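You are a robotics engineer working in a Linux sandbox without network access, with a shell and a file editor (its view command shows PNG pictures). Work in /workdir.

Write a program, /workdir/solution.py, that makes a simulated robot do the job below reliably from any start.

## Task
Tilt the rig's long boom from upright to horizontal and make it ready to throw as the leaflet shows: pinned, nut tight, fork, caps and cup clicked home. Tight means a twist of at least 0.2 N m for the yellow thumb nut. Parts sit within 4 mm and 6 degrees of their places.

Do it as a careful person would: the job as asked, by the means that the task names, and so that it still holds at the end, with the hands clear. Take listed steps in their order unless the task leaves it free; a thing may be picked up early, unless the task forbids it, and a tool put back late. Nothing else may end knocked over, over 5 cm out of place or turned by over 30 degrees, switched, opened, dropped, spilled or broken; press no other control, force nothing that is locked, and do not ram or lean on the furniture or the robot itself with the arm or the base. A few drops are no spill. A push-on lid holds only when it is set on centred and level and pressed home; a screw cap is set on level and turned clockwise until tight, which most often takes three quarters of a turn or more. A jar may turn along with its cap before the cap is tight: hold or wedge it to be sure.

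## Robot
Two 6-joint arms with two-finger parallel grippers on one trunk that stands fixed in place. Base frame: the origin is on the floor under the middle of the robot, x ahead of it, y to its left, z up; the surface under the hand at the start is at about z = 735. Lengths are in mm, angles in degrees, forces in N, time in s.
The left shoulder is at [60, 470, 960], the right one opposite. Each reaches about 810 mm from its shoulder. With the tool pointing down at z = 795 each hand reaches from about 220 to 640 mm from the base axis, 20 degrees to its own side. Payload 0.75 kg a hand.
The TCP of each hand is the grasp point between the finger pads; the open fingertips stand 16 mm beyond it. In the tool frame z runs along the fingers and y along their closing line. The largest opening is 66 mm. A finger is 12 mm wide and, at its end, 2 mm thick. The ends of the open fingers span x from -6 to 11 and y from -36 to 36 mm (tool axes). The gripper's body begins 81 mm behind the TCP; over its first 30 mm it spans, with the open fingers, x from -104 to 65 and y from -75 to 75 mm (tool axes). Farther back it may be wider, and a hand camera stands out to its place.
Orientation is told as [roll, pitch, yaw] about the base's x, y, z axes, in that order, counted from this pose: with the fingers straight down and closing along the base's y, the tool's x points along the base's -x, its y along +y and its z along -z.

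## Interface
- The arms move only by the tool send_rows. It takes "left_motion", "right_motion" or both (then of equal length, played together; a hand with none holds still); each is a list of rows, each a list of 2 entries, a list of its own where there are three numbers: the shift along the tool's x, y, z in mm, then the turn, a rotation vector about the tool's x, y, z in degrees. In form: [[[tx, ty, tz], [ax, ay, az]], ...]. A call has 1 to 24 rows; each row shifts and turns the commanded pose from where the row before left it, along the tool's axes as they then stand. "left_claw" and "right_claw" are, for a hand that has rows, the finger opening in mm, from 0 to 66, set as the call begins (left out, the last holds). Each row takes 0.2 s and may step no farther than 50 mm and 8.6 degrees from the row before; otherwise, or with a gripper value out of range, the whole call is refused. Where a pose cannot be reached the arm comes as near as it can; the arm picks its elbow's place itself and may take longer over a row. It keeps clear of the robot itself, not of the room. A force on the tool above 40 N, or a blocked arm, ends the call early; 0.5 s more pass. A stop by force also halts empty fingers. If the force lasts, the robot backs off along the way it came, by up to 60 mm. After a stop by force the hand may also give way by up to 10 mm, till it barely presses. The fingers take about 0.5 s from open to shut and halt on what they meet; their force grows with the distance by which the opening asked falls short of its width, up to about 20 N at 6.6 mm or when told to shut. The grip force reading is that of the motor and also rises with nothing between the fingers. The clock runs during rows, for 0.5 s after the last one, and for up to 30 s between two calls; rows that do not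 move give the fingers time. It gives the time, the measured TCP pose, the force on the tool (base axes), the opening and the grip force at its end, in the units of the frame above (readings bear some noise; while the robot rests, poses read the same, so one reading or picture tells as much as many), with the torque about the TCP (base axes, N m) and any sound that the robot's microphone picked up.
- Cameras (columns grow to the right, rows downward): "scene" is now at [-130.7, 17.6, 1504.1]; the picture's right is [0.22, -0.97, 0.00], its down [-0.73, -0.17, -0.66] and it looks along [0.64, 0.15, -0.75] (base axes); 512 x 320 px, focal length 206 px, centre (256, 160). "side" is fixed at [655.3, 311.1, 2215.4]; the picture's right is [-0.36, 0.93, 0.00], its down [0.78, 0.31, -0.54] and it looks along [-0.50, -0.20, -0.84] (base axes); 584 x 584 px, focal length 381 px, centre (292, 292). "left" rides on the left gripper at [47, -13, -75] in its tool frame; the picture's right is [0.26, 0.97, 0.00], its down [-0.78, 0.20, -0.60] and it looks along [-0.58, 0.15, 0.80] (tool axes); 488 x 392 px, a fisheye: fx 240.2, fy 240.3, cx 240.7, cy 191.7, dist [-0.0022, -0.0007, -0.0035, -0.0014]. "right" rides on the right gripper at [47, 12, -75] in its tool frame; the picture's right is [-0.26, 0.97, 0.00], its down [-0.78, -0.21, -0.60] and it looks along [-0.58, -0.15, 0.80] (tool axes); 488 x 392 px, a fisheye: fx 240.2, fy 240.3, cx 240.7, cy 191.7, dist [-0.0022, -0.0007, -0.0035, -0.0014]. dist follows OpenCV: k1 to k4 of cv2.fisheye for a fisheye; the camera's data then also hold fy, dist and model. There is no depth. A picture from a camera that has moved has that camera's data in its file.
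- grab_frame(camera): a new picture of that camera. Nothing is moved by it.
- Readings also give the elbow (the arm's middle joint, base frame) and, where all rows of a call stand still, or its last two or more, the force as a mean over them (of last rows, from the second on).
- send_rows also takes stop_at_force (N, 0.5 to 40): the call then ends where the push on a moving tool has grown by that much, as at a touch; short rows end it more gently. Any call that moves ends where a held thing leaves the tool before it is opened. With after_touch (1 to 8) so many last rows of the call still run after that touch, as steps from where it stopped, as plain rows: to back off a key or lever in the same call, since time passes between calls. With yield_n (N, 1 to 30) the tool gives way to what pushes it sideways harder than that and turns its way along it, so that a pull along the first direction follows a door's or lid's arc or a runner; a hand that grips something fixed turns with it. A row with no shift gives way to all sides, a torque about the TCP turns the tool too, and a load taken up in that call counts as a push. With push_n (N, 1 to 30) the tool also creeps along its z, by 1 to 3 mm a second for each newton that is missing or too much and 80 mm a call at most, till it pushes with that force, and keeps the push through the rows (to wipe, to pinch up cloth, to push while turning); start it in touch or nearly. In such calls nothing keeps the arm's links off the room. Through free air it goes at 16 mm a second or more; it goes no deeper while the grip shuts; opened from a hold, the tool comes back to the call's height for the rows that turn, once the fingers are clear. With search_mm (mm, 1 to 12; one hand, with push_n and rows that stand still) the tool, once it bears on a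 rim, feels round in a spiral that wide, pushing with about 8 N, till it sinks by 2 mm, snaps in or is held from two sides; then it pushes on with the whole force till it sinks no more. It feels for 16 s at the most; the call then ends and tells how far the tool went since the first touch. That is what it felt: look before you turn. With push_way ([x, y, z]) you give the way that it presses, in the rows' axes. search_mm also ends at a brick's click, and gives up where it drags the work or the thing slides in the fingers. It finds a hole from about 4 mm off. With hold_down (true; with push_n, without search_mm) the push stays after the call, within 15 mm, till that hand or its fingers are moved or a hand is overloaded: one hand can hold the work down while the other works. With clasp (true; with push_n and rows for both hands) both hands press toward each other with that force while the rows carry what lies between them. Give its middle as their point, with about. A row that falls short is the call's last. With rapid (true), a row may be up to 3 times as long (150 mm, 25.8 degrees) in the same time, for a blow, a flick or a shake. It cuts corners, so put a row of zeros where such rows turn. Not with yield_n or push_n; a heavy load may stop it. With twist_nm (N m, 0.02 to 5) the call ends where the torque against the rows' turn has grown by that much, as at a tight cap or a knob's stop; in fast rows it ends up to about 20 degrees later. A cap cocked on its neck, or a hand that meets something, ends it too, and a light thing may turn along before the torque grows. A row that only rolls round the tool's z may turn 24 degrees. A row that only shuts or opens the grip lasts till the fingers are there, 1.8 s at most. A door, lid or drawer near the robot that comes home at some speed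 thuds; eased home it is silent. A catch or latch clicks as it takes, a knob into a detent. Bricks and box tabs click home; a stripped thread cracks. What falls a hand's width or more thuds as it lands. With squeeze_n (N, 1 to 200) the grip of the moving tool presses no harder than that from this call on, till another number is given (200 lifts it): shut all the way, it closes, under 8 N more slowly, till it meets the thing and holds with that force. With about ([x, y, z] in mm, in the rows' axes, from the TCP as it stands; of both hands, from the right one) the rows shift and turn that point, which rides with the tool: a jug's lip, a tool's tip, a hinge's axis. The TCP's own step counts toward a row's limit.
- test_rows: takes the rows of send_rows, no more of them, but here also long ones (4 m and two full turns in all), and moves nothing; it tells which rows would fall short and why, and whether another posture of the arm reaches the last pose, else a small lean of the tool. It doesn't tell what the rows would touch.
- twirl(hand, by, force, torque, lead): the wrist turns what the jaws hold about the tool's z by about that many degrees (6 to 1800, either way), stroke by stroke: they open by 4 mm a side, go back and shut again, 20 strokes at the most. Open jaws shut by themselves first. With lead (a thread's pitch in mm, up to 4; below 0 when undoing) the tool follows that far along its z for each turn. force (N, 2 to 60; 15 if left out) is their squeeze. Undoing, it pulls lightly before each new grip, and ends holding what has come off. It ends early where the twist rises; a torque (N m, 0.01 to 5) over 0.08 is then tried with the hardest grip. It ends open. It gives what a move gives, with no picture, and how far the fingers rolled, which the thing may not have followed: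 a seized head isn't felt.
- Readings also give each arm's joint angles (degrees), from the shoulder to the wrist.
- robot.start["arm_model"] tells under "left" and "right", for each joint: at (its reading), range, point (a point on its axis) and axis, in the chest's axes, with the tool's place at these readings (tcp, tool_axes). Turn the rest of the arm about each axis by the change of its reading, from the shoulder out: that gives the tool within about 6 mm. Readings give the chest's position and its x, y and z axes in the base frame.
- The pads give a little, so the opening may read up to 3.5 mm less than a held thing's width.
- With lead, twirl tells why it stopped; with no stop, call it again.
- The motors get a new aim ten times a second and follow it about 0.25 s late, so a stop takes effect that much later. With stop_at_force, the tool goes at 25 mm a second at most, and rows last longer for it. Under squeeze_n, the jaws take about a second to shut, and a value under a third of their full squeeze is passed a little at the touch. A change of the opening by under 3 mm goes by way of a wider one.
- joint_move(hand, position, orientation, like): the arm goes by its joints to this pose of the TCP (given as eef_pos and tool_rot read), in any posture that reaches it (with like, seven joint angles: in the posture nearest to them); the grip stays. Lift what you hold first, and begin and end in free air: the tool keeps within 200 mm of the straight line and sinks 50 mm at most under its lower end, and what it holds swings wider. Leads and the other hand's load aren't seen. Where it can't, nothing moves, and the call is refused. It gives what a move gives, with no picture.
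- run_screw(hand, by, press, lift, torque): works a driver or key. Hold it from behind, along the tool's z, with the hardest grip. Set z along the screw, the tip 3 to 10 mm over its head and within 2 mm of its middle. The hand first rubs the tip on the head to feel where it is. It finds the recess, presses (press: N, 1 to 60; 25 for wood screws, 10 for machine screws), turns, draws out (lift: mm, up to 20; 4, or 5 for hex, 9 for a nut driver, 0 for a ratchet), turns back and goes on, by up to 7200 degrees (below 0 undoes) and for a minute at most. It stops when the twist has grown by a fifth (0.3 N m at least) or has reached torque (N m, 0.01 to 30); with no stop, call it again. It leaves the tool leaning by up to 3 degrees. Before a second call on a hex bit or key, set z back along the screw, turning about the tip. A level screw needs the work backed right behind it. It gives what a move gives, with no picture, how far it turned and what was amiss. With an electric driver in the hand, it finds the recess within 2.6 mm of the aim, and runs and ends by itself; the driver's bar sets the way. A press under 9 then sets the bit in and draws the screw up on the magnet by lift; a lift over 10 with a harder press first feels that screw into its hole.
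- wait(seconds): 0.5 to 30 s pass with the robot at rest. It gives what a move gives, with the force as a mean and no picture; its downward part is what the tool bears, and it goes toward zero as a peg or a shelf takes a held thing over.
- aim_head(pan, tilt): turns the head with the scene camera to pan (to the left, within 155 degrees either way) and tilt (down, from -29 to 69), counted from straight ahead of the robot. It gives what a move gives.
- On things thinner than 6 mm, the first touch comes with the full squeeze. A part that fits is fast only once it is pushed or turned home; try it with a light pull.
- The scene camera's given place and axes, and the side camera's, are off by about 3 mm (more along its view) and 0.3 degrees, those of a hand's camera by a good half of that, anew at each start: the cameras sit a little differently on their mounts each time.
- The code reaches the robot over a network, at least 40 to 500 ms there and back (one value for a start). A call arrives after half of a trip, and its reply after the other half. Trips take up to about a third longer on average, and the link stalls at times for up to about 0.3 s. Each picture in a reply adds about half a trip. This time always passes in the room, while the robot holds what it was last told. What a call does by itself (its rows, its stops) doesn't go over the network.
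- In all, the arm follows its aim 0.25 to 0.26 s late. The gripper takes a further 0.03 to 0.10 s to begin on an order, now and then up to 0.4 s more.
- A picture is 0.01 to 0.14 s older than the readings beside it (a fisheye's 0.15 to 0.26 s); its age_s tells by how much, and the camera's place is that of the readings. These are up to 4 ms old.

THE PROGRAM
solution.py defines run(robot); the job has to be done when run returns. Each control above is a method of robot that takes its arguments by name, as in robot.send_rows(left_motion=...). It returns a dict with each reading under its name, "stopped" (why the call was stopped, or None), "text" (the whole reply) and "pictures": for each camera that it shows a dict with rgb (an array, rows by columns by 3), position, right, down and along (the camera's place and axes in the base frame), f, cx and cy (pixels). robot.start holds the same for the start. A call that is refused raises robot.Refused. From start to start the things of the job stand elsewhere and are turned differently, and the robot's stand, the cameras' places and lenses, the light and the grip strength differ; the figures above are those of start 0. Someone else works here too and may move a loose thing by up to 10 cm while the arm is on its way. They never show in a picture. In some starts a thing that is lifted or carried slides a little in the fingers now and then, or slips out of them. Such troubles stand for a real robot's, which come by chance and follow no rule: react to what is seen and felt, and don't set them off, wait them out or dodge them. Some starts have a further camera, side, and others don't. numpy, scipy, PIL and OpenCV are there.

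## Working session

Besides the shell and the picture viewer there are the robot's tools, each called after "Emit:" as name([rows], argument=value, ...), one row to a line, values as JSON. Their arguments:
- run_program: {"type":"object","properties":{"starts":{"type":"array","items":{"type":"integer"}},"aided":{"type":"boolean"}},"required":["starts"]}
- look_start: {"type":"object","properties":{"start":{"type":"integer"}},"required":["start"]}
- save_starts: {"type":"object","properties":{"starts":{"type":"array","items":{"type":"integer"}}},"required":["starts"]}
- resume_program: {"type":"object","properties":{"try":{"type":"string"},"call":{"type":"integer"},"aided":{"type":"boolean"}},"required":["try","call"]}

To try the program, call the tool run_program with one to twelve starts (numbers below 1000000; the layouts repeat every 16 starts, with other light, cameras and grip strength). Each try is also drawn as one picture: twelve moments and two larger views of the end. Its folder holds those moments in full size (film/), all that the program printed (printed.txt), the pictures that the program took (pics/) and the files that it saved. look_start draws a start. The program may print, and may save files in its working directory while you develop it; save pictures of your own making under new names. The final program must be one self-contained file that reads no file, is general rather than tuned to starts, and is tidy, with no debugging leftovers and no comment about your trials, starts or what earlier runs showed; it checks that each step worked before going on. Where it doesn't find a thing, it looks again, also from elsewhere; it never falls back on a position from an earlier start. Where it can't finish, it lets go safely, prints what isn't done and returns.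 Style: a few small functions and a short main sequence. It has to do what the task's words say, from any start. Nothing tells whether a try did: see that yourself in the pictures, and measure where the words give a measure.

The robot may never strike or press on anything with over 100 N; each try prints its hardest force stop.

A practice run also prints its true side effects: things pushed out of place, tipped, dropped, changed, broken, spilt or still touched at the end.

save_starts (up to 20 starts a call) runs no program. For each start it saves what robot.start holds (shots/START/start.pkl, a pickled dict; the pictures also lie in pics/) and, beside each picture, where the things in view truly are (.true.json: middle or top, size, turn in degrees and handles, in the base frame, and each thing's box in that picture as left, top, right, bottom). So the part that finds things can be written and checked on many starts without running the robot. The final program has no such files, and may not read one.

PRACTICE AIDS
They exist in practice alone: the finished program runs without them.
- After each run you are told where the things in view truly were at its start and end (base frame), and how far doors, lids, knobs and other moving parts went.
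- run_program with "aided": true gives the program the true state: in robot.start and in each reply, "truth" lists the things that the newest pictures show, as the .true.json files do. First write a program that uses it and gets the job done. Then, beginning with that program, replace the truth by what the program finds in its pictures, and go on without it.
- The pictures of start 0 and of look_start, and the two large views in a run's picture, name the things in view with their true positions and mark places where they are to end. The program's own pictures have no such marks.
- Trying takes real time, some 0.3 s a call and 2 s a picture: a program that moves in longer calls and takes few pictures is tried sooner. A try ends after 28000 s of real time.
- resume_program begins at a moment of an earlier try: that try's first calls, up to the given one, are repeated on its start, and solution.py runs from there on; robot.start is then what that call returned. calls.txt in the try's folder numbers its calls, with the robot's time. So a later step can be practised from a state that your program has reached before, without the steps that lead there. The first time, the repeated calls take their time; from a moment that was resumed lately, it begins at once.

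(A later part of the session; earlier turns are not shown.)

```bash
cd /workdir; cat w/src/c_vision.py
```

```text
from b_models import *


# ---------------------------------------------------------------- pictures

class View:
    """A picture, its lens and the camera's pose in the base frame."""

    def __init__(self, picture):
        self.rgb = np.asarray(picture["rgb"], np.float32)
        self.smooth = cv2.GaussianBlur(self.rgb, (0, 0), 0.6)
        self.focal = np.array([picture["f"], picture.get("fy", picture["f"])], float)
        self.centre = np.array([picture["cx"], picture["cy"]], float) - 0.5
        self.dist = picture.get("dist")
        axes = Rotation.from_matrix(np.array([picture["right"], picture["down"], picture["along"]]).T)
        self.pose = pose(picture["position"], axes.as_matrix())
        self.fingers, self.tints = [], {}
        lit = cv2.morphologyEx((self.smooth.max(axis=2) > 5).astype(np.uint8), cv2.MORPH_CLOSE, np.ones((9, 9), np.uint8))
        self.usable = cv2.erode(lit, np.ones((9, 9), np.uint8), borderValue=0) > 0

    def bent(self, theta):
        return theta * (1 + sum(k * theta ** (2 * i + 2) for i, k in enumerate(self.dist)))

    def project(self, points):
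        """Pixels of points given in the camera's frame."""
        if self.dist is None:
            return points[..., :2] / np.maximum(points[..., 2:], 1e-3) * self.focal + self.centre
        r = np.maximum(np.hypot(points[..., 0], points[..., 1]), 1e-9)
        scale = self.bent(np.minimum(np.arctan2(r, points[..., 2]), 1.6)) / r
        return points[..., :2] * scale[..., None] * self.focal + self.centre

    def pixels(self, points):
        return self.project(carry(inv(self.pose), points))

    def rays(self, pixels):
        """Directions in the base frame."""
        flat = (np.asarray(pixels, float) - self.centre) / self.focal
        r = np.maximum(np.linalg.norm(flat, axis=-1, keepdims=True), 1e-9)
        theta = np.arctan(r) if self.dist is None else r
        for _ in range(0 if self.dist is None else 4):
            theta = theta + r - self.bent(np.minimum(theta, 1.4)) - np.maximum(theta - 1.4, 0)
        return np.concatenate([flat / r * np.sin(theta), np.cos(theta)], axis=-1) @ self.pose[:3, :3].T

    def on_level(self, pixels, height):
        rays = self.rays(pixels)
        return self.pose[:3, 3] + rays * (height - self.pose[2, 3]) / np.minimum(rays[..., 2:], -1e-3)

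    def inside(self, pixels):
        col, row = np.round(pixels).astype(int).T
        rows, cols = self.usable.shape
        return (col >= 0) & (col < cols) & (row >= 0) & (row < rows) & self.usable[np.clip(row, 0, rows - 1), np.clip(col, 0, cols - 1)]

    def open_to(self, points, blockers=()):
        """Which points, in the camera's frame, show in the picture; blockers are shapes with poses in that frame."""
        seen = self.inside(self.project(points)) & (points[:, 2] > 1)
        for shape, T, grow in list(blockers) + self.fingers:
            if seen.any():
                back = inv(T)
                seen[seen] = ~shape.hides(back[:3, 3], carry(back, points[seen]), grow)
        return seen

    def hues(self):
        """Each pixel's colour and lightness, balanced on the table's wood."""
        grid = np.mgrid[4:self.rgb.shape[1]:6, 4:self.rgb.shape[0]:6].reshape(2, -1).T
        ground, (red, green, blue) = self.on_level(grid, TABLE), self.smooth[grid[:, 1], grid[:, 0]].T
        wood = (ground[:, 0] > 220) & (ground[:, 0] < 750) & (np.abs(ground[:, 1] + 100) < 600) & (green > 45)
        wood &= (red > 1.2 * blue) & (red < 2.6 * blue) & (red > green) & (red < 1.5 * green)
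        white = np.median(np.c_[red, green, blue][wood], axis=0) if wood.sum() > 20 else np.array([190, 155, 112])
        level = np.log(self.smooth * (np.array([200, 165, 120]) / white).astype(np.float32) + 12)
        return level[..., ::2] - level[..., 1:2], level.mean(axis=2) - 5.136

    def tint(self, colour):
        """How much each pixel has this colour rather than the table's, from 0 to 1."""
        if colour not in self.tints:
            hue, light = self.hues
            way = np.subtract(colour, WOOD, dtype=np.float32)
            span = np.linalg.norm(way)
            off = hue - np.float32(WOOD)
            along, across = off @ way / span ** 2, off @ (way[::-1] * np.float32([1, -1])) / span
            if colour == BLACK:
                tint = np.clip((-0.5 - light) / 0.5, 0, 1) * np.exp(-(across / 0.18) ** 4)
            elif colour in (GREY, WHITE):
                tint = np.interp(along, (0.15, 0.75, 1.45, 1.85), (0, 1, 1, 0)) * np.exp(-(across / 0.09) ** 4)
                tint *= np.interp(light, (-1.6, -1.2, 0.22, 0.36) if colour == GREY else (-0.75, -0.1, 2, 3), (0, 1, 1, 0))
            else:
                tint = np.clip(1.4 * along - 0.1, 0, 1) * np.exp(-(across / (0.08 + 0.25 * span * np.maximum(along, 0))) ** 4)
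            self.tints[colour] = tint.astype(np.float32)
        return self.tints[colour]

    def odd(self):
        """How unlike the table's wood each pixel is, from 0 to 1."""
        hue, light = self.hues
        off = hue - np.float32(WOOD)
        return np.clip(np.maximum(np.linalg.norm(off, axis=2) / 0.12 - 0.6, -light / 0.2 - 3), 0, 1)

    def free(self):
        """The pixels that the hand leaves free."""
        free = self.usable.copy()
        for shape, T, _ in self.fingers:
            free &= ~self.outline(shape, self.pose @ T, 2)
        return free

    def outline(self, shape, T, grow=0):
        """The pixels that a shape at pose T in the base frame covers."""
        mask = np.zeros(self.usable.shape, np.uint8)
        for cloud in shape.clouds:
            points = carry(inv(self.pose) @ T, cloud)
            pixels = self.project(points[points[:, 2] > 0.1 * np.abs(points[:, :2]).max(axis=1)])
            if len(pixels) > 2:
                cv2.fillConvexPoly(mask, cv2.convexHull(np.round(pixels * 8).astype(np.int32)), 1, shift=3)
        return cv2.dilate(mask, np.ones((2 * grow + 1,) * 2, np.uint8)) > 0


def sample(image, pixels):
    pixels = np.asarray(pixels, np.float32)
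    return cv2.remap(image, pixels[..., 0], pixels[..., 1], cv2.INTER_LINEAR, borderMode=cv2.BORDER_REPLICATE)


class Trace:
    """The visible edges of a shape at pose T in the camera's frame, and the picture's edges near each of them."""

    def __init__(self, view, shape, T, blockers=(), reach=4.0):
        self.view, self.colour, eye = view, shape.colour, inv(T)[:3, 3]
        rows = shape.facing(eye)
        rows = rows[rows[:, 10] >= 0]
        rows = rows[~shape.hides(eye, rows[:, :3] + 0.5 * unit(eye - rows[:, :3]), 0.25, rows[:, 11].astype(int))]
        seen = view.open_to(carry(T, rows[:, :3]), blockers)
        rows, self.shown = rows[seen], seen.sum() / max(len(seen), 1)
        self.points, self.kind = rows[:, :3], rows[:, 10]
        self.pixels = view.project(carry(T, self.points))
        along = (view.project(carry(T, self.points + 0.1 * rows[:, 3:6])) - self.pixels) * 10
        out = view.project(carry(T, self.points + 0.1 * rows[:, 6:9])) - self.pixels
        self.normal = unit(np.c_[along[:, 1], -along[:, 0]])
        self.normal *= np.where(np.sum(self.normal * out, 1) < 0, -1, 1)[:, None]
        sharp = np.clip(2.4 * view.focal[0] / np.linalg.norm(self.points - eye, axis=1) - 0.7, 0.01, 1)
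        self.weight = np.minimum(np.linalg.norm(along, axis=1) * rows[:, 9] / 4, 1) * np.choose(self.kind.astype(int), [0.3, 1, sharp])
        if len(rows) and reach:
            self.search(reach)

    def profile(self, reach):
        """The strength of the picture's edges across each sample, every half pixel."""
        steps = np.arange(-reach - 1, reach + 1.01, 0.5)
        line = self.pixels[:, None] + self.normal[:, None] * steps[:, None]
        side = self.normal[:, None, ::-1] * [0.6, -0.6]
        colours = (sample(self.view.smooth, line + side) + sample(self.view.smooth, line - side)) / 2
        change = colours[:, 2:] - colours[:, :-2]
        size = np.where((self.kind == 2)[:, None], np.maximum(change.mean(axis=2), 0), np.sqrt(np.mean(change ** 2, axis=2)))
        return size / (colours.mean(axis=(1, 2))[:, None] + 25)

    def search(self, reach):
        size = self.profile(reach)
        left, mid, right = size[:, :-2], size[:, 1:-1], size[:, 2:]
        peak = np.where((mid > left) & (mid >= right), mid, 0)
        place = np.arange(-reach, reach + 0.01, 0.5) + 0.25 * np.clip((right - left) / np.maximum(2 * mid - left - right, 1e-6), -1, 1)
        if self.colour is not None:
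            within = sample(self.view.tint(self.colour), self.pixels[:, None] + self.normal[:, None] * (place[..., None] - 2))
            peak = peak * np.where((self.kind == 1)[:, None], np.clip(2 * within, 0.1, 1), 1)
        best = np.argsort(-peak, axis=1)[:, :3]
        self.places = np.take_along_axis(place, best, 1)
        peak = np.take_along_axis(peak, best, 1)
        self.strength = peak ** 2 / (peak ** 2 + 0.035 ** 2) * np.sqrt(peak / np.maximum(peak[:, :1], 1e-6))

    def misfit(self, T, width):
        """Each sample's distance from its edge in pixels, its weight, and its slope by a twist of the shape."""
        at = carry(T, self.points)
        pixels = self.view.project(at)
        off = np.sum((pixels - self.pixels) * self.normal, 1)[:, None] - self.places
        trust = self.strength / (1 + (off / width) ** 2) ** 2
        pick = np.arange(len(off)), trust.argmax(axis=1)
        push = np.stack([np.sum((self.view.project(at + 0.05 * axis) - pixels) * self.normal, 1) for axis in T[:3, :3].T], 1) * 20
        return off[pick], trust[pick] * self.weight, np.c_[push, np.cross(self.points, push) * RAD]

    def share(self, T):
        """The share of the visible edges that the picture bears out."""
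        return self.misfit(T, 1.5)[1].sum() / self.weight.sum() if len(self.points) else 0.0


PIXEL_NOISE = 0.7


def fit(terms, prior, start=None, reaches=(6, 3, 2)):
    """Fit parameters x to pictures. A term is (view, shape, x -> pose in the camera's frame, x -> blockers).

    prior holds the spread of each parameter about zero, or is an information matrix.
    Returns x, the information that the pictures gave, the share of edges borne out, and their amount.
    """
    prior = np.diag(1 / np.square(prior, dtype=float)) if np.ndim(prior) == 1 else prior
    x = np.zeros(len(prior)) if start is None else np.array(start, float)
    for reach in reaches:
        traces = [(Trace(view, shape, place(x), blockers(x), reach), place) for view, shape, place, blockers in terms]
        traces = [(trace, place) for trace, place in traces if len(trace.points)]
        chains = [slope(lambda v, back=inv(place(x)): small_twist(back @ place(v)), x) for _, place in traces]
        for width in np.geomspace(reach, max(reach / 3, 1.0), 4):
            told, pull = np.zeros_like(prior), -prior @ x
            for (trace, place), chain in zip(traces, chains):
                off, weight, rate = trace.misfit(place(x), width)
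                rate = rate @ chain
                told += rate.T @ (rate * weight[:, None]) / PIXEL_NOISE ** 2
                pull -= rate.T @ (off * weight) / PIXEL_NOISE ** 2
            x = x + np.linalg.solve(told + prior, pull)
    amount = sum(trace.weight.sum() for trace, _ in traces)
    return x, told, sum(trace.share(place(x)) * trace.weight.sum() for trace, place in traces) / max(amount, 1e-6), amount


def small_twist(T):
    return np.r_[T[:3, 3], np.array([T[2, 1] - T[1, 2], T[0, 2] - T[2, 0], T[1, 0] - T[0, 1]]) / (2 * RAD)]


def edge_maps(view, blur):
    """How strong the picture's edges are across each of eight directions."""
    dx, dy = (cv2.Sobel(view.smooth, cv2.CV_32F, *order) / 8 for order in ((1, 0), (0, 1)))
    level = cv2.GaussianBlur(view.smooth.mean(axis=2), (0, 0), 3) + 25
    maps = []
    for a in np.arange(8) * np.pi / 8:
        across, along = (np.mean((dx * np.cos(b) + dy * np.sin(b)) ** 2, axis=2) / level ** 2 for b in (a, a + np.pi / 2))
        size = np.maximum(across - along, 0) / (across + along + 0.04 ** 2) * view.usable
        size = cv2.GaussianBlur(size.astype(np.float32), (0, 0), blur)
        maps.append(size - 0.7 * cv2.GaussianBlur(size, (0, 0), 6))
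    return np.array(maps)


def few(traces, places, count):
    """Some evenly spread edge samples, in the camera's frame, and which of the eight directions each faces."""
    points = np.vstack([carry(T, trace.points) for trace, T in zip(traces, places)])
    normal, weight = np.vstack([t.normal for t in traces]), np.concatenate([t.weight for t in traces])
    keep = np.searchsorted(np.cumsum(weight), np.linspace(0, weight.sum(), count + 2)[1:-1])
    return points[keep].astype(np.float32), np.round(np.arctan2(normal[keep, 1], normal[keep, 0]) * 8 / np.pi).astype(int) % 8


def agreement(view, maps, points, way):
    """How well each set of points lies on the picture's edges."""
    pixels = view.project(points)
    col, row = (np.clip(np.round(pixels[..., k]), 0, maps.shape[2 - k] - 1).astype(int) for k in (0, 1))
    return maps[way, row, col].mean(axis=1)


def peaks(scores, places, count):
    """The best few of the scores whose places lie more than 1 apart."""
    scores, found = np.array(scores), []
    for _ in range(count):
        found.append(scores.argmax())
        scores[np.linalg.norm(places - places[found[-1]], axis=1) < 1] = -np.inf
    return found


def swings(view, traces, places, limit, count=4):
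    """Turns of the camera, best first, that lay the traced shapes on the picture's edges."""
    maps, (points, way) = edge_maps(view, 1.2), few(traces, places, 400)
    flat, roll = np.arange(-limit, limit + 0.01, 0.45), np.arange(-limit, limit + 0.01, 1.5)
    grid = np.array([v for v in itertools.product(flat, flat, roll) if np.linalg.norm(v) <= 1.1 * limit])
    turns = grid @ between(Z, points.mean(axis=0))[:3, :3].T
    scores = [agreement(view, maps, points @ Rotation.from_rotvec(some, degrees=True).as_matrix().astype(np.float32), way)
              for some in np.array_split(turns, 1 + len(turns) // 1000)]
    return turns[peaks(np.concatenate(scores), grid * [1, 1, 0.3], count)]


def on_table(T, x):
    """A pose after a slide and a turn on the table."""
    return moved(pose(T[:3, 3], turn(Z * x[2])[:3, :3] @ T[:3, :3]), (x[0], x[1], 0))


def sweep(view, shapes, spots, yaws, blockers=()):
    """The pose on the table at which these shapes, each at its own offset, best lie on the picture's edges."""
    maps, back, middle, scores = edge_maps(view, 1.3), inv(view.pose), spots.mean(axis=0), []
    offsets = ((spots - middle) @ view.pose[:3, :3]).astype(np.float32)
    for yaw in yaws:
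        places = [back @ pose(middle) @ turn(Z * yaw) @ T for _, T in shapes]
        points, way = few([Trace(view, shape, T, reach=0) for (shape, _), T in zip(shapes, places)], places, 90)
        scores.append(agreement(view, maps, points + offsets[:, None], way))
    grid, fits = np.array([(*spot[:2], yaw) for yaw in yaws for spot in spots]), []
    for k in peaks(np.concatenate(scores), grid / [25, 25, 12], 10):
        start = on_table(shift(z=TABLE), grid[k])
        terms = [(view, shape, lambda x, T=T: back @ on_table(start, x) @ T, lambda x: blockers) for shape, T in shapes]
        x, _, share, _ = fit(terms, (30, 30, 10), reaches=(4, 3, 2))
        fits.append((share, on_table(start, x)))
    return max(fits, key=lambda found: found[0])
```

```bash
cd /workdir; cat w/src/f_see.py
```

```text
from e_world import *


# ---------------------------------------------------------------- finding things in pictures

def table_grid(step):
    x, y = np.mgrid[170:800:step, -750:750:step]
    return np.dstack([x, y, np.full(x.shape, TABLE)])


def find_fixtures(world, view):
    """Find the table's top, the rig, the leaflet and the wooden holder in a picture from the head."""
    grid = table_grid(5)
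    wood = sample(view.odd(), view.pixels(grid)) < 0.5
    _, patches, sizes, _ = cv2.connectedComponentsWithStats(cv2.erode(wood.astype(np.uint8), np.ones((3, 3), np.uint8)))
    if len(sizes) < 2 or sizes[1:, 4].max() < 4000:
        return False
    world.zone = ConvexHull(grid[patches == 1 + sizes[1:, 4].argmax()][:, :2]).equations
    spots = table_grid(10).reshape(-1, 3)
    spots = spots[world.in_zone(spots, 40) & (np.abs(spots[:, 1]) < 450) & (spots[:, 0] < 700)]
    share, rig = sweep(view, [(world.rig.shape, SAME), (world.boom.shape, shift(z=100) @ turn(X * -world.tilt))], spots, range(-90, 91, 6))
    if share < 0.6:
        return False
    world.rig.pose, heading = rig, untwist(rig)[5]
    world.set_boom(world.tilt)
    spots = table_grid(7).reshape(-1, 3)
    spots, local = spots[world.in_zone(spots)], carry(inv(rig), spots[world.in_zone(spots)])
    plain = copy.copy(view)
    plain.smooth = np.dstack([view.odd() * 150 + 50] * 3)
    for thing, picture, where, least in ((world.leaflet, plain, (local[:, 0] > 40) & (np.abs(local[:, 1]) < 400), 0.5),
                                         (world.holder, view, (local[:, 0] < 100) & (np.abs(local[:, 1] + 400) < 170), 0.45)):
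        share, T = sweep(picture, [(thing.shape, SAME)], spots[where], heading + np.arange(-40, 41, 4))
        thing.pose = T if share > least else None
    return True


def cover(view, image, body, places):
    """The mean of the image over a body's points, for each place: a point and a turn about the upright."""
    points = body @ np.swapaxes(spin(2, places[:, 3]), 1, 2) + places[:, None, :3]
    return sample(image, view.pixels(points)).mean(axis=1)


def guesses(world, view, part, seed):
    """Poses in which the part covers the seed, and as much of its colour as it can."""
    rng, found, pixel = np.random.default_rng(0), [], view.pixels(seed)
    image = cv2.GaussianBlur(np.where(view.free, view.tint(part.shape.colour), np.float32(0.5)), (0, 0), 0.8)
    grounds = {world.ground(seed + d) for d in (0, 20 * X, -20 * X, -50 * X, 20 * Y, -20 * Y)}
    for rest, ground in itertools.product(part.rests, grounds):
        body, spins = carry(rest, part.shape.inner), part.round and abs(rest[2, 2]) > 0.9
        yaws = np.zeros(1) if spins else np.arange(0, 360, min(20, 500 / part.shape.size))
        places = view.on_level(pixel, ground + body[:, 2:]) - body @ np.swapaxes(spin(2, yaws), 1, 2)
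        places = np.c_[places.reshape(-1, 3), np.repeat(yaws, len(body))]
        for k in peaks(cover(view, image, body, places), places / [40, 40, 1, 60], 1 if spins else 3):
            place = places[k]
            for spread in (4, 2, 1):
                tried = place + rng.normal(size=(60, 4)) * spread * [1, 1, 0, 0 if spins else 50 / part.shape.size]
                scores = cover(view, image, body, tried)
                place = tried[np.argsort(-scores)[:5]].mean(axis=0)
            T = pose(place[:3]) @ turn(Z * place[3]) @ rest
            if world.ground(carry(T, part.shape.middle)) == ground:
                found.append((scores.max(), T))
    best = max([score for score, _ in found], default=0)
    return [T for score, T in found if score > max(0.75 * best, 0.42)]


def sharpness(view, point):
    """Pixels to the millimetre."""
    return view.focal[0] / np.linalg.norm(point - view.pose[:3, 3])


def judge(view, shape, T, blockers):
    """How well the picture bears out a shape at this pose in colour and edges, how much of it shows, and the edges it explains."""
    local, scale, tint = inv(view.pose) @ T, sharpness(view, carry(T, shape.middle)), view.tint(shape.colour)
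    trace, inner = Trace(view, shape, local, blockers, 2), carry(local, shape.inner)
    rim, inner = trace.weight * (trace.kind == 1), inner[view.open_to(inner, blockers)]
    if rim.sum() < 1 or len(inner) < 5:
        return 0.0, 0.0, 0.0
    spill = rim @ sample(tint, [trace.pixels + trace.normal * np.clip(4 * scale, 2, 7)])[0] / rim.sum()
    colour = sample(tint, [view.project(inner)]).mean() - 0.8 * spill
    colour, share = np.clip(colour / 0.8, 0, 1), trace.share(local)
    return colour * share / 0.75, trace.shown, colour * (share - 0.3) * trace.weight.sum()


def refine(world, view, part, T):
    """The judgement of the pose near this one that best fits the picture's edges, and that pose."""
    middle, back = carry(T, part.shape.middle), inv(view.pose)
    blockers = world.blockers(view.pose, middle, part.shape.size, [part])
    reach = round(np.clip(4 * sharpness(view, middle), 2, 8))
    x = fit([(view, part.shape, lambda x: back @ on_table(T, x), lambda x: blockers)], (4, 4, 8), reaches=(reach, 2))[0]
    return (*judge(view, part.shape, on_table(T, x), blockers), on_table(T, x))


def best_merit(view, point):
    return np.interp(sharpness(view, point), (0, 0.3, 1.2), (0, 0.1, 1))


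def sighting(world, view, part, starts):
    """The merit of the best fit from these poses, which is 0 if the picture bears out none, and its pose."""
    fits = [refine(world, view, part, T) for T in starts]
    fits = [(explained * (1 if T[2, 2] > 0.9 else 0.87), quality, shown, T) for quality, shown, explained, T in fits if quality > 0.4 and shown > 0.35
            and world.gap(part.shape, moved(T, 2 * Z), [other for other in world.loose() if other is part or other.merit < CLEAR], 0) > -4]
    _, quality, shown, T = max(fits, key=lambda one: one[0], default=(0, 0, 0, SAME))
    return min(quality, 1) ** 2 * shown * best_merit(view, T[:3, 3]), T


def seeds(world, view, part):
    """Places on the table where a patch of a part's colour and breadth stands out, the clearest first."""
    grid, blur = table_grid(2) + 7 * Z, 0.17 * min(np.sort(part.shape.high - part.shape.low)[1], 40)
    top = sample(np.pad(view.tint(part.shape.colour) * view.free, 1), view.pixels(grid) + 1)
    patch = cv2.GaussianBlur(top, (0, 0), blur / 1.4) - 0.8 * cv2.GaussianBlur(top, (0, 0), blur * 2.5)
    tops = (patch > 0.15) & (patch == cv2.dilate(patch, np.ones((7, 7), np.uint8)))
    found, back = grid[tops][np.argsort(-patch[tops])], inv(view.pose)
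    found = found[world.in_zone(found, -10) & (np.linalg.norm(found - world.rig.pose[:3, 3], axis=1) < world.range)]
    return found[view.open_to(carry(back, found + 3 * unit(view.pose[:3, 3] - found)),
                              [(thing.shape, back @ thing.pose, 1) for thing in world.sure([part])])]


def track(world, view, part, afresh):
    """Whether a part shows where it was. Its pose is bettered, or forgotten if it is plainly gone."""
    middle = part.middle()
    shown = Trace(view, part.shape, inv(view.pose) @ part.pose, world.blockers(view.pose, middle, part.shape.size, [part]), 0).shown
    if shown < 0.35 or (best_merit(view, middle) * shown < 0.6 * part.merit and not afresh):
        return False
    merit, T = sighting(world, view, part, [part.pose])
    if afresh or merit == 0 or part.merit < 0.5 * best_merit(view, middle) * shown:
        merit, T = sighting(world, view, part, [part.pose] + guesses(world, view, part, middle))
    if merit > 0.7 * part.merit or (merit > CLEAR and (afresh or np.linalg.norm(T[:3, 3] - part.pose[:3, 3]) > 6)):
        part.pose, part.merit = T, merit
    elif merit == 0 and shown > 0.65 and sharpness(view, middle) > 0.6:
        part.pose, part.merit = None, 0.0
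    return merit > 0


def notice(world, view, parts, afresh=False):
    """Bring the places of these loose parts up to date, and look for those that are missing. Returns those that show."""
    shown = [part for part in parts if part.pose is not None and track(world, view, part, afresh)]
    for part in sorted(parts, key=lambda part: (part.shape.colour in (BLACK, WHITE, GREY), -part.shape.size, part.merit)):
        if part in shown or part.merit >= CLEAR:
            continue
        tried = []
        for seed in seeds(world, view, part):
            if len(tried) < 4 and all(np.linalg.norm(seed - other) > 0.6 * part.shape.size for other in tried):
                tried.append(seed)
                merit, T = sighting(world, view, part, guesses(world, view, part, seed))
                if merit > part.merit and not world.taken(part, T):
                    part.pose, part.merit = T, merit
                    shown.append(part)
                if part.merit > 0.5 * best_merit(view, seed):
                    break
    return shown


def locate(world, arm):
    """Correct the arm's errors, and the boom's tilt, by what its camera shows of the rig."""
    view, guess = arm.view, arm.view.pose
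    places = {world.rig: lambda x: world.rig.pose, world.boom: lambda x: world.boom_at(world.tilt + x[6])}

    def terms(camera):
        def term(thing):
            near = world.sure([thing, world.leaflet, world.stand])
            return view, thing.shape, lambda x: inv(camera(x)) @ places[thing](x), lambda x: [
                (other.shape, inv(camera(x)) @ other.pose, 1.0) for other in near]
        return [term(thing) for thing in places]

    def search(spread):
        far = np.linalg.norm(world.rig.middle() - guess[:3, 3])
        limit = 2 * np.sqrt(np.trace(spread[3:, 3:]) + np.trace(spread[:3, :3]) / (far * RAD) ** 2)
        local = [inv(guess) @ thing.pose for thing in places]
        traces = [Trace(view, thing.shape, T, reach=0) for thing, T in zip(places, local)]
        if sum(trace.weight.sum() for trace in traces) < 40:
            return []
        turns = swings(view, traces, local, min(limit, 8), 4 if limit > 4 else 1) if limit > 2 else []
        return [(np.r_[0, 0, 0, swing, 0], (8, 5, 3, 2)) for swing in turns] + [(np.zeros(7), (6, 3, 2))]

    amount, (change,) = arm.learn(lambda error: arm.tool(error=error) @ arm.lens(error), terms, search, [world.play])
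    world.set_boom(world.tilt + change)
    arm.sightings += amount > 150
    arm.aimed()
    return amount


def look(world, arm, parts=(), afresh=False):
    """Take a picture with the hand's camera and learn from it. Returns those of the loose parts that show."""
    view = arm.photo()
    locate(world, arm)
    return notice(world, view, parts, afresh)


def outlook(world, arm, a, points):
    """How sharply the camera would show each point from this posture."""
    view = copy.copy(arm.view)
    view.pose = arm.tool(a) @ arm.lens()
    back, rays = inv(view.pose), view.pose[:3, 3] - points
    far = np.linalg.norm(rays, axis=1)
    seen = view.open_to(carry(back, points + 6 * unit(rays)), [(thing.shape, back @ thing.pose, 0) for thing in world.known() if thing.fixed])
    return seen * view.focal[0] / far * np.clip(rays[:, 2] / far / 0.6, 0.2, 1)


def vantage(world, arm, points, weights, distance):
    """A posture, well clear of everything, from which the camera shows the most of these points, and its worth."""
    rng, n = world.rng, 500
    targets = points[rng.choice(len(points), n, p=weights / weights.sum())]
    heading = np.arctan2(*(targets - arm.shoulder)[:, 1::-1].T) / RAD + rng.normal(size=n) * 35
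    R = spin(2, heading) @ spin(1, -rng.uniform(-15, 45, n)) @ DOWN @ spin(2, rng.normal(size=n) * 35)
    sight = unit(np.c_[rng.uniform(-0.45, 0.45, n), rng.uniform(-0.65, -0.1, n), np.ones(n)]) * distance * rng.uniform(0.8, 1.6, (n, 1))
    T = np.tile(np.eye(4), (n, 1, 1))
    T[:, :3, :3], T[:, :3, 3] = R, targets - np.einsum("nij,nj->ni", R, carry(arm.lens(), sight))
    postures = arm.angles(T)
    postures = postures[(strain(postures) < 2) & (T[:, 2, 3] > world.ceiling() + 50)][:130]
    marks = carry(world.rig.pose, world.rig.shape.points[::25])
    worths = []
    for a in postures:
        sharp = np.minimum(outlook(world, arm, a, np.vstack([points, marks])) * distance / arm.view.focal[0], 1)
        worth = sharp[:len(points)] ** 2 @ weights / weights.sum() * (0.6 + 0.4 * min(2 * sharp[len(points):].mean(), 1))
        worths.append(worth * np.exp(-0.1 * strain(a) - np.linalg.norm(a - arm.a) / 700))
    for k in np.argsort(worths)[::-1]:
        if world.room(arm, postures[k], 66, enough=40) >= 35:
            return postures[k], worths[k]
    return None, 0.0


def go(world, arm, goal, claw=None):
    """Take the arm through free air to a posture, after the other arm has made way."""
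    for other in world.arms:
        if other is not arm:
            park(world, other)
    travel(world, arm, goal, claw)


def travel(world, arm, goal, claw=None):
    path = route(world, arm, goal, max(arm.opening, claw or 0))
    arm.move(path, 25 if arm.held else 36, claw=claw)
    if arm.adrift:
        arm.anchor()


def park(world, arm):
    if np.abs(arm.a - arm.home).max() > 6:
        travel(world, arm, arm.home)


def survey(world, parts, near=None):
    """Look round the table, first near this place, till these parts have shown clearly."""
    points = table_grid(30).reshape(-1, 3) + 12 * Z
    points = points[world.in_zone(points, 5) & (np.linalg.norm(points - world.rig.pose[:3, 3], axis=1) < world.range)]
    points = points[[world.gap(SPECK, pose(point), world.loose(), 0) >= 0 for point in points]]
    unseen = np.exp(-np.linalg.norm(points - (world.rig.middle() if near is None else near), axis=1) / (400 if near is None else 100))
    for _ in range(12):
        missing = [part for part in parts if part.merit < CLEAR]
        if not missing:
            return
        hints = np.array([part.middle() for part in missing if part.pose is not None]).reshape(-1, 3)
        weights = np.r_[unseen / unseen.sum() * (len(missing) - len(hints) + 0.1), np.ones(len(hints))]
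        choices = [(*vantage(world, arm, np.vstack([points, hints]), weights, 230), arm) for arm in world.arms if not arm.held]
        goal, worth, arm = max(choices, key=lambda one: one[1] * (1 if np.abs(one[2].a - one[2].home).max() < 6 else 1.3))
        if worth > 0:
            go(world, arm, goal, 66)
            look(world, arm, world.loose())
            unseen *= 1 - 0.9 * np.minimum(outlook(world, arm, arm.a, points) / 0.8, 1) ** 2


def begin(robot):
    """Clear the head's view, find the rig and the parts, and let each arm learn its errors."""
    world = World([Arm(robot, side) for side in ("left", "right")])
    for arm in world.arms:
        arm.learn_mount()
        arm.anchor()
        T = arm.tool()
        arm.follow([arm.angles(pose((240, T[1, 3] - 60 * arm.sign, max(T[2, 3], 1010)), T[:3, :3])), arm.home])
    for pan, tilt in ((0, 52), (12, 46), (-12, 58)):
        robot.aim_head(pan=pan, tilt=tilt)
        view = View(robot.grab_frame(camera="scene")["pictures"]["scene"])
        if find_fixtures(world, view):
            break
    else:
        raise Trouble("the rig is not to be seen")
    notice(world, view, world.parts)
    marks = carry(world.rig.pose, world.rig.shape.points[::12])
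    for arm in world.arms:
        for _ in range(5):
            goal, worth = vantage(world, arm, marks, np.ones(len(marks)), 230)
            if worth > 0:
                go(world, arm, goal, 66)
                look(world, arm, world.loose())
            if arm.sightings >= 2:
                break
    survey(world, world.parts)
    return world
```

```bash
cd /workdir; cat w/src/g_plan.py w/src/h_work.py; echo ------; cat w/hook.py; echo -----; cat /tmp/sol10.py; echo -----; cat solution.py; echo ----; cat w/sv.py w/ov.py
```

```text
from f_see import *


# ---------------------------------------------------------------- choosing how to hold a part

def gape(width):
    """The opening with which the fingers come to a part."""
    return min(width + 20, 66)


class Site:
    """The postures in which an arm can hold a part at a pose, by hold and twin, and what each costs.

    The part leaves or comes by the shift out; the open hand goes along its fingers.
    """

    def __init__(self, world, arm, part, T, out=Z * 30, spare=20):
        self.world, self.arm, self.part, self.out = world, arm, part, out
        self.openings = np.minimum(part.holds[1] + spare, 66)
        self.tools = T @ part.twins @ part.holds[0][:, None]
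        self.postures = arm.angles(self.tools)
        corners = hand_shape(arm.sign, round(self.openings.max())).points
        low = (self.tools[..., 2, :3] @ corners[ConvexHull(corners).vertices].T).min(axis=-1) + self.tools[..., 2, 3]
        self.costs = np.where(low > TABLE + 1.2, strain(self.postures), np.inf)
        self.checked = np.zeros(self.costs.shape, bool)

    def confirm(self, hold):
        """Whether the cheapest posture for this hold has been checked for room already; if not, it is now."""
        k = hold, self.costs[hold].argmin()
        if self.checked[k]:
            return True
        T, cost = self.tools[k], 0.0
        for tool, wanted in ((T, 7), (moved(T, self.out), 7), (T @ shift(z=-20), 7), (T @ shift(z=-45), 12)):
            a = self.arm.angles(tool)
            room = self.world.room(self.arm, a, self.openings[hold], [self.part], 13, table=False) if np.isfinite(strain(a)) else -1
            cost = max(cost, (max(wanted - room, 0) / 4) ** 2 + 0.3 * strain(a)) if room > 0.8 else np.inf
            if cost == np.inf:
                break
        self.costs[k] += cost
        self.checked[k] = True
        return False

    def tool(self, hold):
        return self.tools[hold, self.costs[hold].argmin()]


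def common_hold(part, start, goal, worst=12.0, extra=0.0):
    """The cheapest hold that serves at both sites, and its cost."""
    while True:
        costs = part.holds[2] + extra + start.costs.min(axis=1) + goal.costs.min(axis=1)
        hold = costs.argmin()
        if costs[hold] > worst:
            return None, np.inf
        if start.confirm(hold) and goal.confirm(hold):
            return hold, costs[hold]


def seat_site(world, arm, part):
    seat, way, length = world.seat(part)
    return Site(world, arm, part, seat, -way * (length + 15), 10)


def leanings(part):
    """The cost of holding a part aslant; the nut is to be turned by the wrist."""
    upright = -part.holds[0][:, 2, 2]
    return {"nut": 200, "disc": 3, "cap": 2, "cup": 1.5, "extension": 1}.get(part.name, 0) * (1 - upright)


def direct(world, part, T, goals, worst=12.0):
    """The best way to take a part from pose T to one of these sites: cost, arm, hold, the site of the pick and the goal."""
    plans = []
    for goal in goals:
        start = Site(world, goal.arm, part, T)
        hold, cost = common_hold(part, start, goal, worst, leanings(part))
        plans.append((cost, goal.arm, hold, start, goal))
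        worst = min(worst, cost)
    return min(plans, key=lambda plan: plan[0])


def bare_spots(world, part):
    """Poses on bare table, in front of the rig and clear of everything, at which a part might be set down."""
    points = table_grid(15).reshape(-1, 3)
    local = carry(inv(world.rig.pose), points)
    points = points[world.in_zone(points, 55) & (local[:, 0] < -80) & (local[:, 1] > -450) & (np.abs(points[:, 1]) < 330)]
    for point in world.rng.permutation(points):
        rest = part.rests[0 if world.rng.random() < 0.7 else world.rng.integers(len(part.rests))]
        T = turn(Z * world.rng.uniform(0, 360)) @ rest
        T = moved(T, point - carry(T, part.shape.middle) * [1, 1, 0])
        if world.in_zone(carry(T, part.shape.points), 25).all() and world.gap(part.shape, T, [part], 35, table=False) >= 30:
            yield T


def relay(world, part, seats):
    """The best way to set a part down where a hand can take it on to its seat: the cost in all, the plan and the pose."""
    starts, best = [Site(world, arm, part, part.pose) for arm in world.arms], (np.inf, None, None)
    for T in itertools.islice(bare_spots(world, part), 30):
        for start in starts:
            goal = Site(world, start.arm, part, T, spare=12)
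            hold, cost = common_hold(part, start, goal, min(best[0], 12))
            if hold is not None:
                onward = min(direct(world, part, T, seats, min(best[0] - cost, 12))[0], 20) if seats else 0
                if cost + onward + (T[2, 2] < 0.9) < best[0]:
                    best = cost + onward + (T[2, 2] < 0.9), (cost, start.arm, hold, start, goal), T
    return best
from g_plan import *


# ---------------------------------------------------------------- handling a part

PADS = shift(PAD, 0, 11)


def nearest(poses, T):
    """That of the poses which is turned least from T."""
    return poses[np.einsum("nij,ij->n", poses[:, :3, :3], T[:3, :3]).argmax()]


def reach_for(world, arm, part, hold, tool):
    """Bring the open fingers round a part, looking on the way."""
    go(world, arm, arm.angles(tool @ shift(z=-50)), gape(part.holds[1][hold]))
    for back in (22, 8):
        if part not in look(world, arm, [part], afresh=True):
            raise Trouble(f"the {part.name} is not where it was")
        before, tool = tool, nearest(part.pose @ part.twins @ part.holds[0][hold], tool)
        if np.linalg.norm(untwist(inv(before) @ tool) / [8, 8, 8, 15, 15, 15]) > 1:
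            raise Trouble(f"the {part.name} has moved")
        arm.move(arm.line(tool @ shift(z=-back)))
    arm.glide(tool, PADS[:3, 3], tool[:3, 2], within=1.2)


def grip(arm, part, width):
    """Shut the fingers on a part and take it as held."""
    arm.send([arm.command] * 5, claw=0)
    if not width - 5 < arm.opening < width + 3:
        raise Trouble(f"the {part.name} is not between the fingers")
    arm.held, arm.in_hand = part, inv(arm.tool()) @ part.pose


def square(part, in_hand, hold):
    """The part's pose in the hand once the pads have centred it and lie flat on it."""
    planned = inv(part.holds[0][hold])
    twin = nearest(planned @ inv_all(part.twins), in_hand)
    x = untwist(inv(PADS) @ in_hand @ inv(twin) @ PADS)
    return PADS @ twist(x * [1, 0, 1, 0, 1, 0]) @ inv(PADS) @ twin


def inv_all(poses):
    return np.linalg.inv(poses)


def feel(world, arm):
    """Find in the last picture how the held part sits between the fingers. Returns the share of its edges that show."""
    view, back = copy.copy(arm.view), inv(arm.lens())
    view.fingers = view.fingers[:1]

    def place(x):
        return PADS @ twist(x) @ inv(PADS) @ arm.gripped

    terms = [(view, arm.held.shape, lambda x: back @ place(x), lambda x: [])]
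    x, told, share, amount = fit(terms, (2.0, 0.5, 1.5, 1.5, 3, 1.5), reaches=(8, 5, 3, 2))
    arm.in_hand = place(x)
    arm.aimed()
    return share, amount, x


def pick(world, arm, part, hold, tool):
    reach_for(world, arm, part, hold, tool)
    grip(arm, part, part.holds[1][hold])
    arm.in_hand = arm.gripped = square(part, arm.in_hand, hold)
    arm.load = part.mass
    arm.move(arm.line(moved(arm.tool(), Z * 30)))


def line_up(world, arm, part, tool):
    """Hold the part just before its seat, true to the way in. Returns the tool's pose at home."""
    seat, way, length = world.seat(part)
    go(world, arm, arm.angles(moved(nearest(seat @ part.twins @ inv(arm.in_hand), tool), -way * (length + 22))))
    for back in (10, 4):
        look(world, arm)
        feel(world, arm)
        seat, way, length = world.seat(part)
        tool = nearest(seat @ part.twins @ inv(arm.in_hand), tool)
        if back > 5:
            arm.move(arm.line(moved(tool, -way * (length + back))))
    return tool


def short_of(arm, tool, way):
    return arm.miss(tool, carry(arm.in_hand, arm.held.nose)) @ way


def enter(arm, tool, way, length):
    """Lead the part's nose into its seat. Returns whether it went in."""
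    nose = carry(arm.in_hand, arm.held.nose)
    arm.glide(tool, nose, way, length + 1.5, 0.4)
    return arm.glide(tool, nose, way, length - 4, 0.5, 1.5)


def press(arm, tool, way, force):
    arm.follow(arm.line(tool), 4, way * 2, rest=1)
    for push in force:
        arm.follow([arm.angles(tool)] , 4, way * push, rest=2)
        if "click" in arm.sounds:
            return True
    return False


def let_go(world, arm, spare=10):
    """Open the fingers and draw them back."""
    part, arm.load = arm.held, 0.0
    part.pose = arm.tool() @ arm.in_hand
    arm.relax(rows=2)
    arm.held = None
    arm.send([arm.command] * 4, claw=min(arm.opening + spare + 2, 66))
    arm.follow(arm.line(arm.tool() @ shift(z=-45)), 8, rest=2)
------
"debug hooks: wrap functions of the src modules"
import sys,time,pickle,copy,os,re,traceback
sys.path[:0]=['/workdir/w','/workdir/w/src']
import numpy as np, cv2
from dev import Log
MODS=[]
def wrap(name,after=None,before=None):
    mods=[m for n,m in sys.modules.items() if re.match(r'[a-z]_[a-z]+$',n) and hasattr(m,name) and '/w/src' in getattr(m,'__file__','')]
    f=getattr(mods[0],name)
    def g(*a,**k):
        t=time.time(); c=before(*a,**k) if before else None
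        r=f(*a,**k)
        if after: after(r,time.time()-t,c,*a,**k)
        return r
    for m in mods: setattr(m,name,g)
OUT=[None]
def say(*a):
    if OUT[0] is None: OUT[0]=open('trace.txt','a')
    print(*a,file=OUT[0],flush=True)
N=[0]
def overlay(world,arm,tag='',view=None):
    import f_see as S
    from mod1 import draw
    from PIL import Image
    v=view or arm.view; B=S.inv(v.pose); N[0]+=1; f=v.fingers
    items=[(t.shape,B@t.pose,[(o.shape,B@o.pose,-.3) for o in world.known([t,world.stand])]) for t in world.known([world.stand])]
    im=(255*(np.clip(v.rgb,0,255)/255)**.8).astype(np.uint8); im=cv2.resize(im,None,fx=2,fy=2,interpolation=cv2.INTER_CUBIC)
    def dots(sh,T,bl,col):
        for u in S.Trace(v,sh,T,bl,0).pixels: cv2.circle(im,tuple(np.round(((u+.5)*2-.5)*8).astype(int)),5,col,-1,cv2.LINE_AA,3)
    for sh,T,bl in items: dots(sh,T,bl,(0,255,0))
    if arm and arm.held:
        v.fingers=f[:1]; dots(arm.held.shape,S.inv(arm.lens())@arm.in_hand,[],(0,255,255)); v.fingers=f
    Image.fromarray(im[::-1,::-1] if v.dist is not None else im).save(f'o{N[0]:03d}.jpg',quality=88); return N[0]
import f_see as _S
ARMK=('error','doubt','way','trim','load','a','command','mount','in_hand','gripped','sightings','opening','adrift')
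def checkpoint(name,world,extra=None):
    R=world.arms[0].robot; n=len(R.log)-1+R.__dict__.get('offset',0)
    st=dict(things=[(t.pose,t.fixed,t.merit) for t in world.things],tilt=world.tilt,play=world.play,zone=world.zone,call=n,extra=extra,
            arms=[({k:getattr(a,k,None) for k in ARMK},world.things.index(a.held) if a.held else None) for a in world.arms])
    pickle.dump(st,open(f'cp_{name}.pkl','wb')); say('== checkpoint',name,'call',n); print('cp',name,n)
def start_no(): return int(re.search(r'start(\d+)',os.getcwd()).group(1))
def restore(robot,run,start,name):
    st=pickle.load(open(f'/workdir/runs/{run:03d}_start{start}/cp_{name}.pkl','rb'))
    class R: pass
    R.start=pickle.load(open(f'/workdir/shots/{start%16}/start.pkl','rb'))
    W=_S.World([_S.Arm(R,x) for x in ('left','right')])
    for t,(p,f,m) in zip(W.things,st['things']): t.pose,t.fixed,t.merit=p,f,m
    W.tilt,W.play,W.zone=st['tilt'],st['play'],st['zone']
    for a,(d,h) in zip(W.arms,st['arms']):
        a.__dict__.update(d); a.robot=robot; a.held=None if h is None else W.things[h]
    if robot is not None: robot.offset=st['call']
    return W,st['extra']
def wrap_method(cls,name,after=None,before=None):
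    f=getattr(cls,name)
    def g(*a,**k):
        t=time.time(); c=before(*a,**k) if before else None
        r=f(*a,**k)
        if after: after(r,time.time()-t,c,*a,**k)
        return r
    setattr(cls,name,g)
def notes(text): return [l for l in text.split('\n') if l and not l.startswith(('t:','left_','right_','chest','head','left joints','right joints'))]
def standard(S):
    from sv import true_parts
    def looked(r,dt,c,world,arm,parts=(),afresh=False):
        tp=true_parts(start_no(),world)
        say('look',arm.side,overlay(world,arm) if not arm.held else '','%.1fs'%dt,arm.a.round(),' '.join('%s%s %.2f:%.0f'%(p.name[:3],'*'*(p in r),p.merit,min([np.linalg.norm(p.middle()-q) for n,q,y in tp if n==p.name]+[999])) for p in parts if p.pose is not None))
    wrap('look',looked)
    wrap('locate',lambda r,dt,c,world,arm: say(' locate %.0f'%r,S.untwist(S.inv(c)@arm.view.pose).round(1),'tilt %.2f'%world.tilt),lambda world,arm:arm.view.pose.copy())
    wrap('feel',lambda r,dt,c,world,arm: say(' feel',overlay(world,arm),r))
    def followed(r,dt,c,arm,path,step=40,force=(0,0,0),**k):
        T=arm.tool(path[-1]); rp=arm.reply
        say('   mv',(T[:3,3]-c[:3,3]).round(1),'miss',arm.miss(T,(4,0,12)).round(1),'dq',np.array2string(path[-1]-arm.a,precision=2),arm.way.astype(int),'F',rp[arm.side+'_wrist_force'],'o',arm.opening,*(['push',np.round(force)] if np.any(force) else []),*notes(arm.sounds))
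    wrap_method(S.Arm,'follow',followed,lambda arm,*a,**k: arm.tool())
    G=[None]
    def glide0(arm,T,point,way,short=0,*a,**k): G[0]=(T,point,way); say('  glide',short,arm.miss(T,point).round(1),'rot',S.untwist(S.inv(arm.tool())@T)[3:].round(1))
    wrap_method(S.Arm,'glide',lambda r,*a,**k: say('  glide ->',r),glide0)
    wrap_method(S.Arm,'nudge',lambda r,dt,c,arm,d: say('    n',d.round(1),arm.miss(*G[0][:2]).round(1),*notes(arm.sounds)))
    for n in ('reach_for','grip','line_up','enter','press','let_go'):
        if hasattr(S,n): wrap(n,lambda r,dt,c,*a,n=n,**k: say('<',n,r if np.ndim(r)==0 else '','%.0fs'%dt),lambda *a,n=n,**k: say('>',n))
-----
import sys; sys.path[:0]=['/workdir/w','/workdir/w/src']
from hook import *
import h_work as S
standard(S)
def run(robot):
    robot=Log(robot)
    try:
        world=S.begin(robot); checkpoint('begin',world)
        part=world.parts[0]
        cost,arm,hold,start,goal=S.direct(world,part,part.pose,[S.seat_site(world,a,part) for a in world.arms])
        say('plan',cost,arm.side,S.untwist(part.holds[0][hold]))
        S.pick(world,arm,part,hold,start.tool(hold)); checkpoint('picked',world,goal.tool(hold))
        tool=S.line_up(world,arm,part,goal.tool(hold)); checkpoint('lined',world,tool)
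        seat,way,length=world.seat(part)
        if S.enter(arm,tool,way,length):
            S.press(arm,tool,way,(6,12,18,25))
            S.look(world,arm); S.feel(world,arm)
            S.let_go(world,arm); part.fixed=True
            say('fork off seat',S.untwist(S.inv(seat)@part.pose)); S.look(world,arm); checkpoint('fork',world)
    except S.Trouble as e: print('trouble',e)
    finally: robot.save()
-----
import sys; sys.path[:0]=['/workdir/w','/workdir/w/src']
from hook import *
import h_work as S
from h_work import *
rng=np.random.default_rng(0)
def smart(arm,point,d,way):
    T,points,axes=chain(arm.shoulder,arm.a); C=chain(arm.shoulder,arm.command)[0]
    J=np.cross(axes,carry(T,point)-points)*RAD; K=slope(lambda t: solve(arm.shoulder,moved(C,t)),np.zeros(3))
    f=np.array([.12,1.1,.45,.15,.18,.15]); t=d
    for spread in (3,1,.3):
        tried=np.vstack([t,t+rng.normal(size=(400,3))*spread]); u=arm.wound*f+tried@K.T
        off=(u-np.clip(u,-f,f))@J-d; off-=.6*np.outer(off@way,way)
        t=tried[(np.sum(off**2,1)+.01*np.sum((tried-d)**2,1)).argmin()]
    a=arm.a; arm.nudge(t); dq=arm.a-a
    arm.wound=np.clip(arm.wound+(K@t-dq)/f,-1,1); arm.wound=np.where(np.abs(dq)>.2,np.sign(dq),arm.wound)
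def run(robot):
    robot=Log(robot); res={}
    try:
        arm=S.Arm(robot,'right'); arm.anchor(); T=arm.tool()
        arm.follow([arm.angles(S.pose((240,T[1,3]-60,1010),T[:3,:3])),arm.home])
        for k,a in enumerate([[0,49,64,52,52,100],[0,44,70,0,62,20],[0,55,50,10,50,0],[0,20,110,0,50,40],[0,35,85,-30,70,-30],[0,47,60,0,30,0]]):
            T0=arm.tool(np.array(a,float)); T0[2,3]=900 if k else 940; point=np.array([4,0,15.]); way=-Z
            for rep in range(2):
              for mode in ('plain','smart'):
                T=moved(T0,rng.normal(size=3)*4)
                arm.move([arm.angles(moved(T,Z*45+rng.normal(size=3)*10))],30); arm.move(arm.line(moved(T,Z*22))); arm.move(arm.line(moved(T,Z*10)))
                arm.read(robot.wait(seconds=3)); arm.wound=arm.way*.9; tr=[]
                for n in range(16):
                    miss=arm.miss(T,point); ahead=miss@way; aside=miss-way*ahead; off=np.linalg.norm(aside); tr.append((ahead,off))
                    if ahead<-1.5: break
                    step=.3 if off>.45+.3*max(ahead-1.5,0) and ahead>0 and n<12 else np.clip(.6*ahead,1.2,3)
                    d=way*step+.8*aside*min(1,3/max(off,.1))
                    if mode=='plain': arm.nudge(d)
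                    else: smart(arm,point,d,way)
                tr=np.array(tr); at=np.interp(0,tr[::-1,0],tr[::-1,1]); res.setdefault(mode,[]).append((at,len(tr)))
                say(k,mode,'%.2f'%at,' '.join('%.1f/%.1f'%tuple(v) for v in tr))
        for m in res: print(m,np.round(np.array(res[m]).T,2).tolist())
    finally: robot.save()
----
import sys; sys.path[:0]=['/workdir/w','/workdir/w/src']
from g_plan import *
from mod1 import tile, draw
import pickle,glob,time,json
np.set_printoptions(precision=1, suppress=True, linewidth=170)
def log(run,s): return pickle.load(open(f'/workdir/runs/{run:03d}_start{s}/log.pkl','rb'))
def scene(run,s): return View([r for n,k,r in log(run,s) if 'scene' in r.get('pictures',{})][-1]['pictures']['scene'])
PIV=[(509,75),(509,75),(559,125),(459,225),(459,125),(559,175),(509,75),(509,125),(459,125),(509,175),(559,175),(509,225),(509,75),(459,75),(509,175),(509,175)]
def truth(s):
    out={}
    for f in sorted(glob.glob(f'/workdir/shots/{s%16}/pics/*.true.json')):
        for t in json.load(open(f))['things']:
            if 'centre' in t: out[t['name'],tuple(t['centre'])]=t
    return list(out.values())
NAMES={'trigger pin':'pin','boom extension':'extension','throwing ball':'ball','counterweight disc':'disc','fork post':'fork','locking cap':'cap','ball cup':'cup','yellow thumb nut':'nut'}
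def true_parts(s,W):
    "truth in the world's frame"
    F=W.rig.pose@shift(-PIV[s%16][0],-PIV[s%16][1],-TABLE)
    return [(NAMES[t['name']],carry(F,t['centre']),t['yaw']) for t in truth(s) if t['name'] in NAMES]
import f_see as S
class Replay:
    "a robot that hands out the logged pictures"
    def __init__(s,L): s.start=L[0][2]; s.L=L
    def grab_frame(s,camera): return s.pic
def replay(run,st):
    "world with fixtures and the located hand views of a run"
    f=f'/tmp/rep{run}_{st}.pkl'; L=log(run,st); R=Replay(L); arms={x:Arm(R,x) for x in ('left','right')}; W=World(list(arms.values()))
    pics=[(c,p,r) for n,k,r in L if n=='grab_frame' for c,p in r['pictures'].items()]
    try: (W.rig.pose,W.leaflet.pose,W.holder.pose,W.zone),P=pickle.load(open(f,'rb')); W.set_boom(55)
    except Exception:
        find_fixtures(W,View(pics[0][1])); P=[]
        for a in arms.values(): a.learn_mount()
        for c,p,r in pics[1:]:
            if c=='scene': continue
            a=arms[c]; R.pic=r; a.opening=r['state'][c+'_opening']; a.photo(); locate(W,a); P.append((a.view.pose,inv(a.lens()),round(a.opening)))
        pickle.dump(((W.rig.pose,W.leaflet.pose,W.holder.pose,W.zone),P),open(f,'wb'))
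    V=[]
    for (c,p,r),(T,B,o) in zip([x for x in pics[1:] if x[0]!='scene'],P):
        v=View(p); v.pose=T; v.fingers=[(finger_shape(o),B,1.0)]; V.append(v)
    return W,V
def place_truth(W,st):
    "set the parts at their true poses"
    free=list(W.parts); F=untwist(W.rig.pose)[5]
    for n,c,yaw in true_parts(st,W):
        p=[q for q in free if q.name==n][0]; free.remove(p); rest=p.rests[0]; y=yaw+F
        if n=='fork': 
            y+=90
            if c[2]<760: rest=p.rests[1]
        if n=='extension': y+=90
        if n=='pin': y+=90
        p.pose=turn(Z*y)@rest; p.pose=moved(p.pose,np.r_[(c-p.middle())[:2],W.ground(c)]); p.merit=.5
def sim_world(s):
    "a world from the truth, for planning"
    R=Replay([(0,0,pickle.load(open(f'/workdir/shots/{s}/start.pkl','rb')))]); W=World([Arm(R,x) for x in ('left','right')])
    W.rig.pose=shift(*PIV[s],TABLE); W.set_boom(55); W.holder.pose=W.rig.pose@shift(-105,-378,0)
    LF={0:(657,68,-4),1:(660,-166,8),2:(725,134,-13),3:(586,190,4),4:(612,-74,13),5:(700,-20,14),6:(630,12,10),7:(689,-1,5),10:(695,140,-12),11:(610,187,-10)}
    x,y,a=LF.get(s,(PIV[s][0]+130,PIV[s][1]-60,0)); W.leaflet.pose=shift(x,y,TABLE)@turn(Z*a)
    W.zone=ConvexHull([(PIV[s][0]-265,PIV[s][1]+300),(900,PIV[s][1]+300),(900,-750),(PIV[s][0]-265,-750)]).equations
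    place_truth(W,s)
    if s==10: p=W.parts[0]; c=p.middle(); p.pose=turn(Z*-97)@p.rests[1]; p.pose=moved(p.pose,np.r_[(c-p.middle())[:2],TABLE])
    for a in W.arms: a.a=a.home
    return W
import sys,glob
from PIL import Image, ImageDraw
run=glob.glob(f'/workdir/runs/{int(sys.argv[1]):03d}_start{sys.argv[2]}')[0]; cols=int(sys.argv[3]); sc=float(sys.argv[4])
ims=[]
for n in sys.argv[5:]:
    crop=None
    if ':' in n: n,c=n.split(':'); crop=tuple(map(int,c.split(',')))
    for k in (range(int(n.split('-')[0]),int(n.split('-')[1])+1) if '-' in n else [int(n)]):
        try: im=Image.open(f'{run}/o{k:03d}.jpg')
        except Exception: continue
        if crop: im=im.crop(crop)
        im=im.resize((int(im.width*sc),int(im.height*sc)),Image.LANCZOS); ImageDraw.Draw(im).text((2,2),str(k),fill=(255,0,0),font_size=16); ims.append(im)
w=max(i.width for i in ims);h=max(i.height for i in ims)
M=Image.new('RGB',(w*cols,h*((len(ims)+cols-1)//cols)))
for k,i in enumerate(ims): M.paste(i,((k%cols)*w,(k//cols)*h))
M.save('/tmp/m.png')
```

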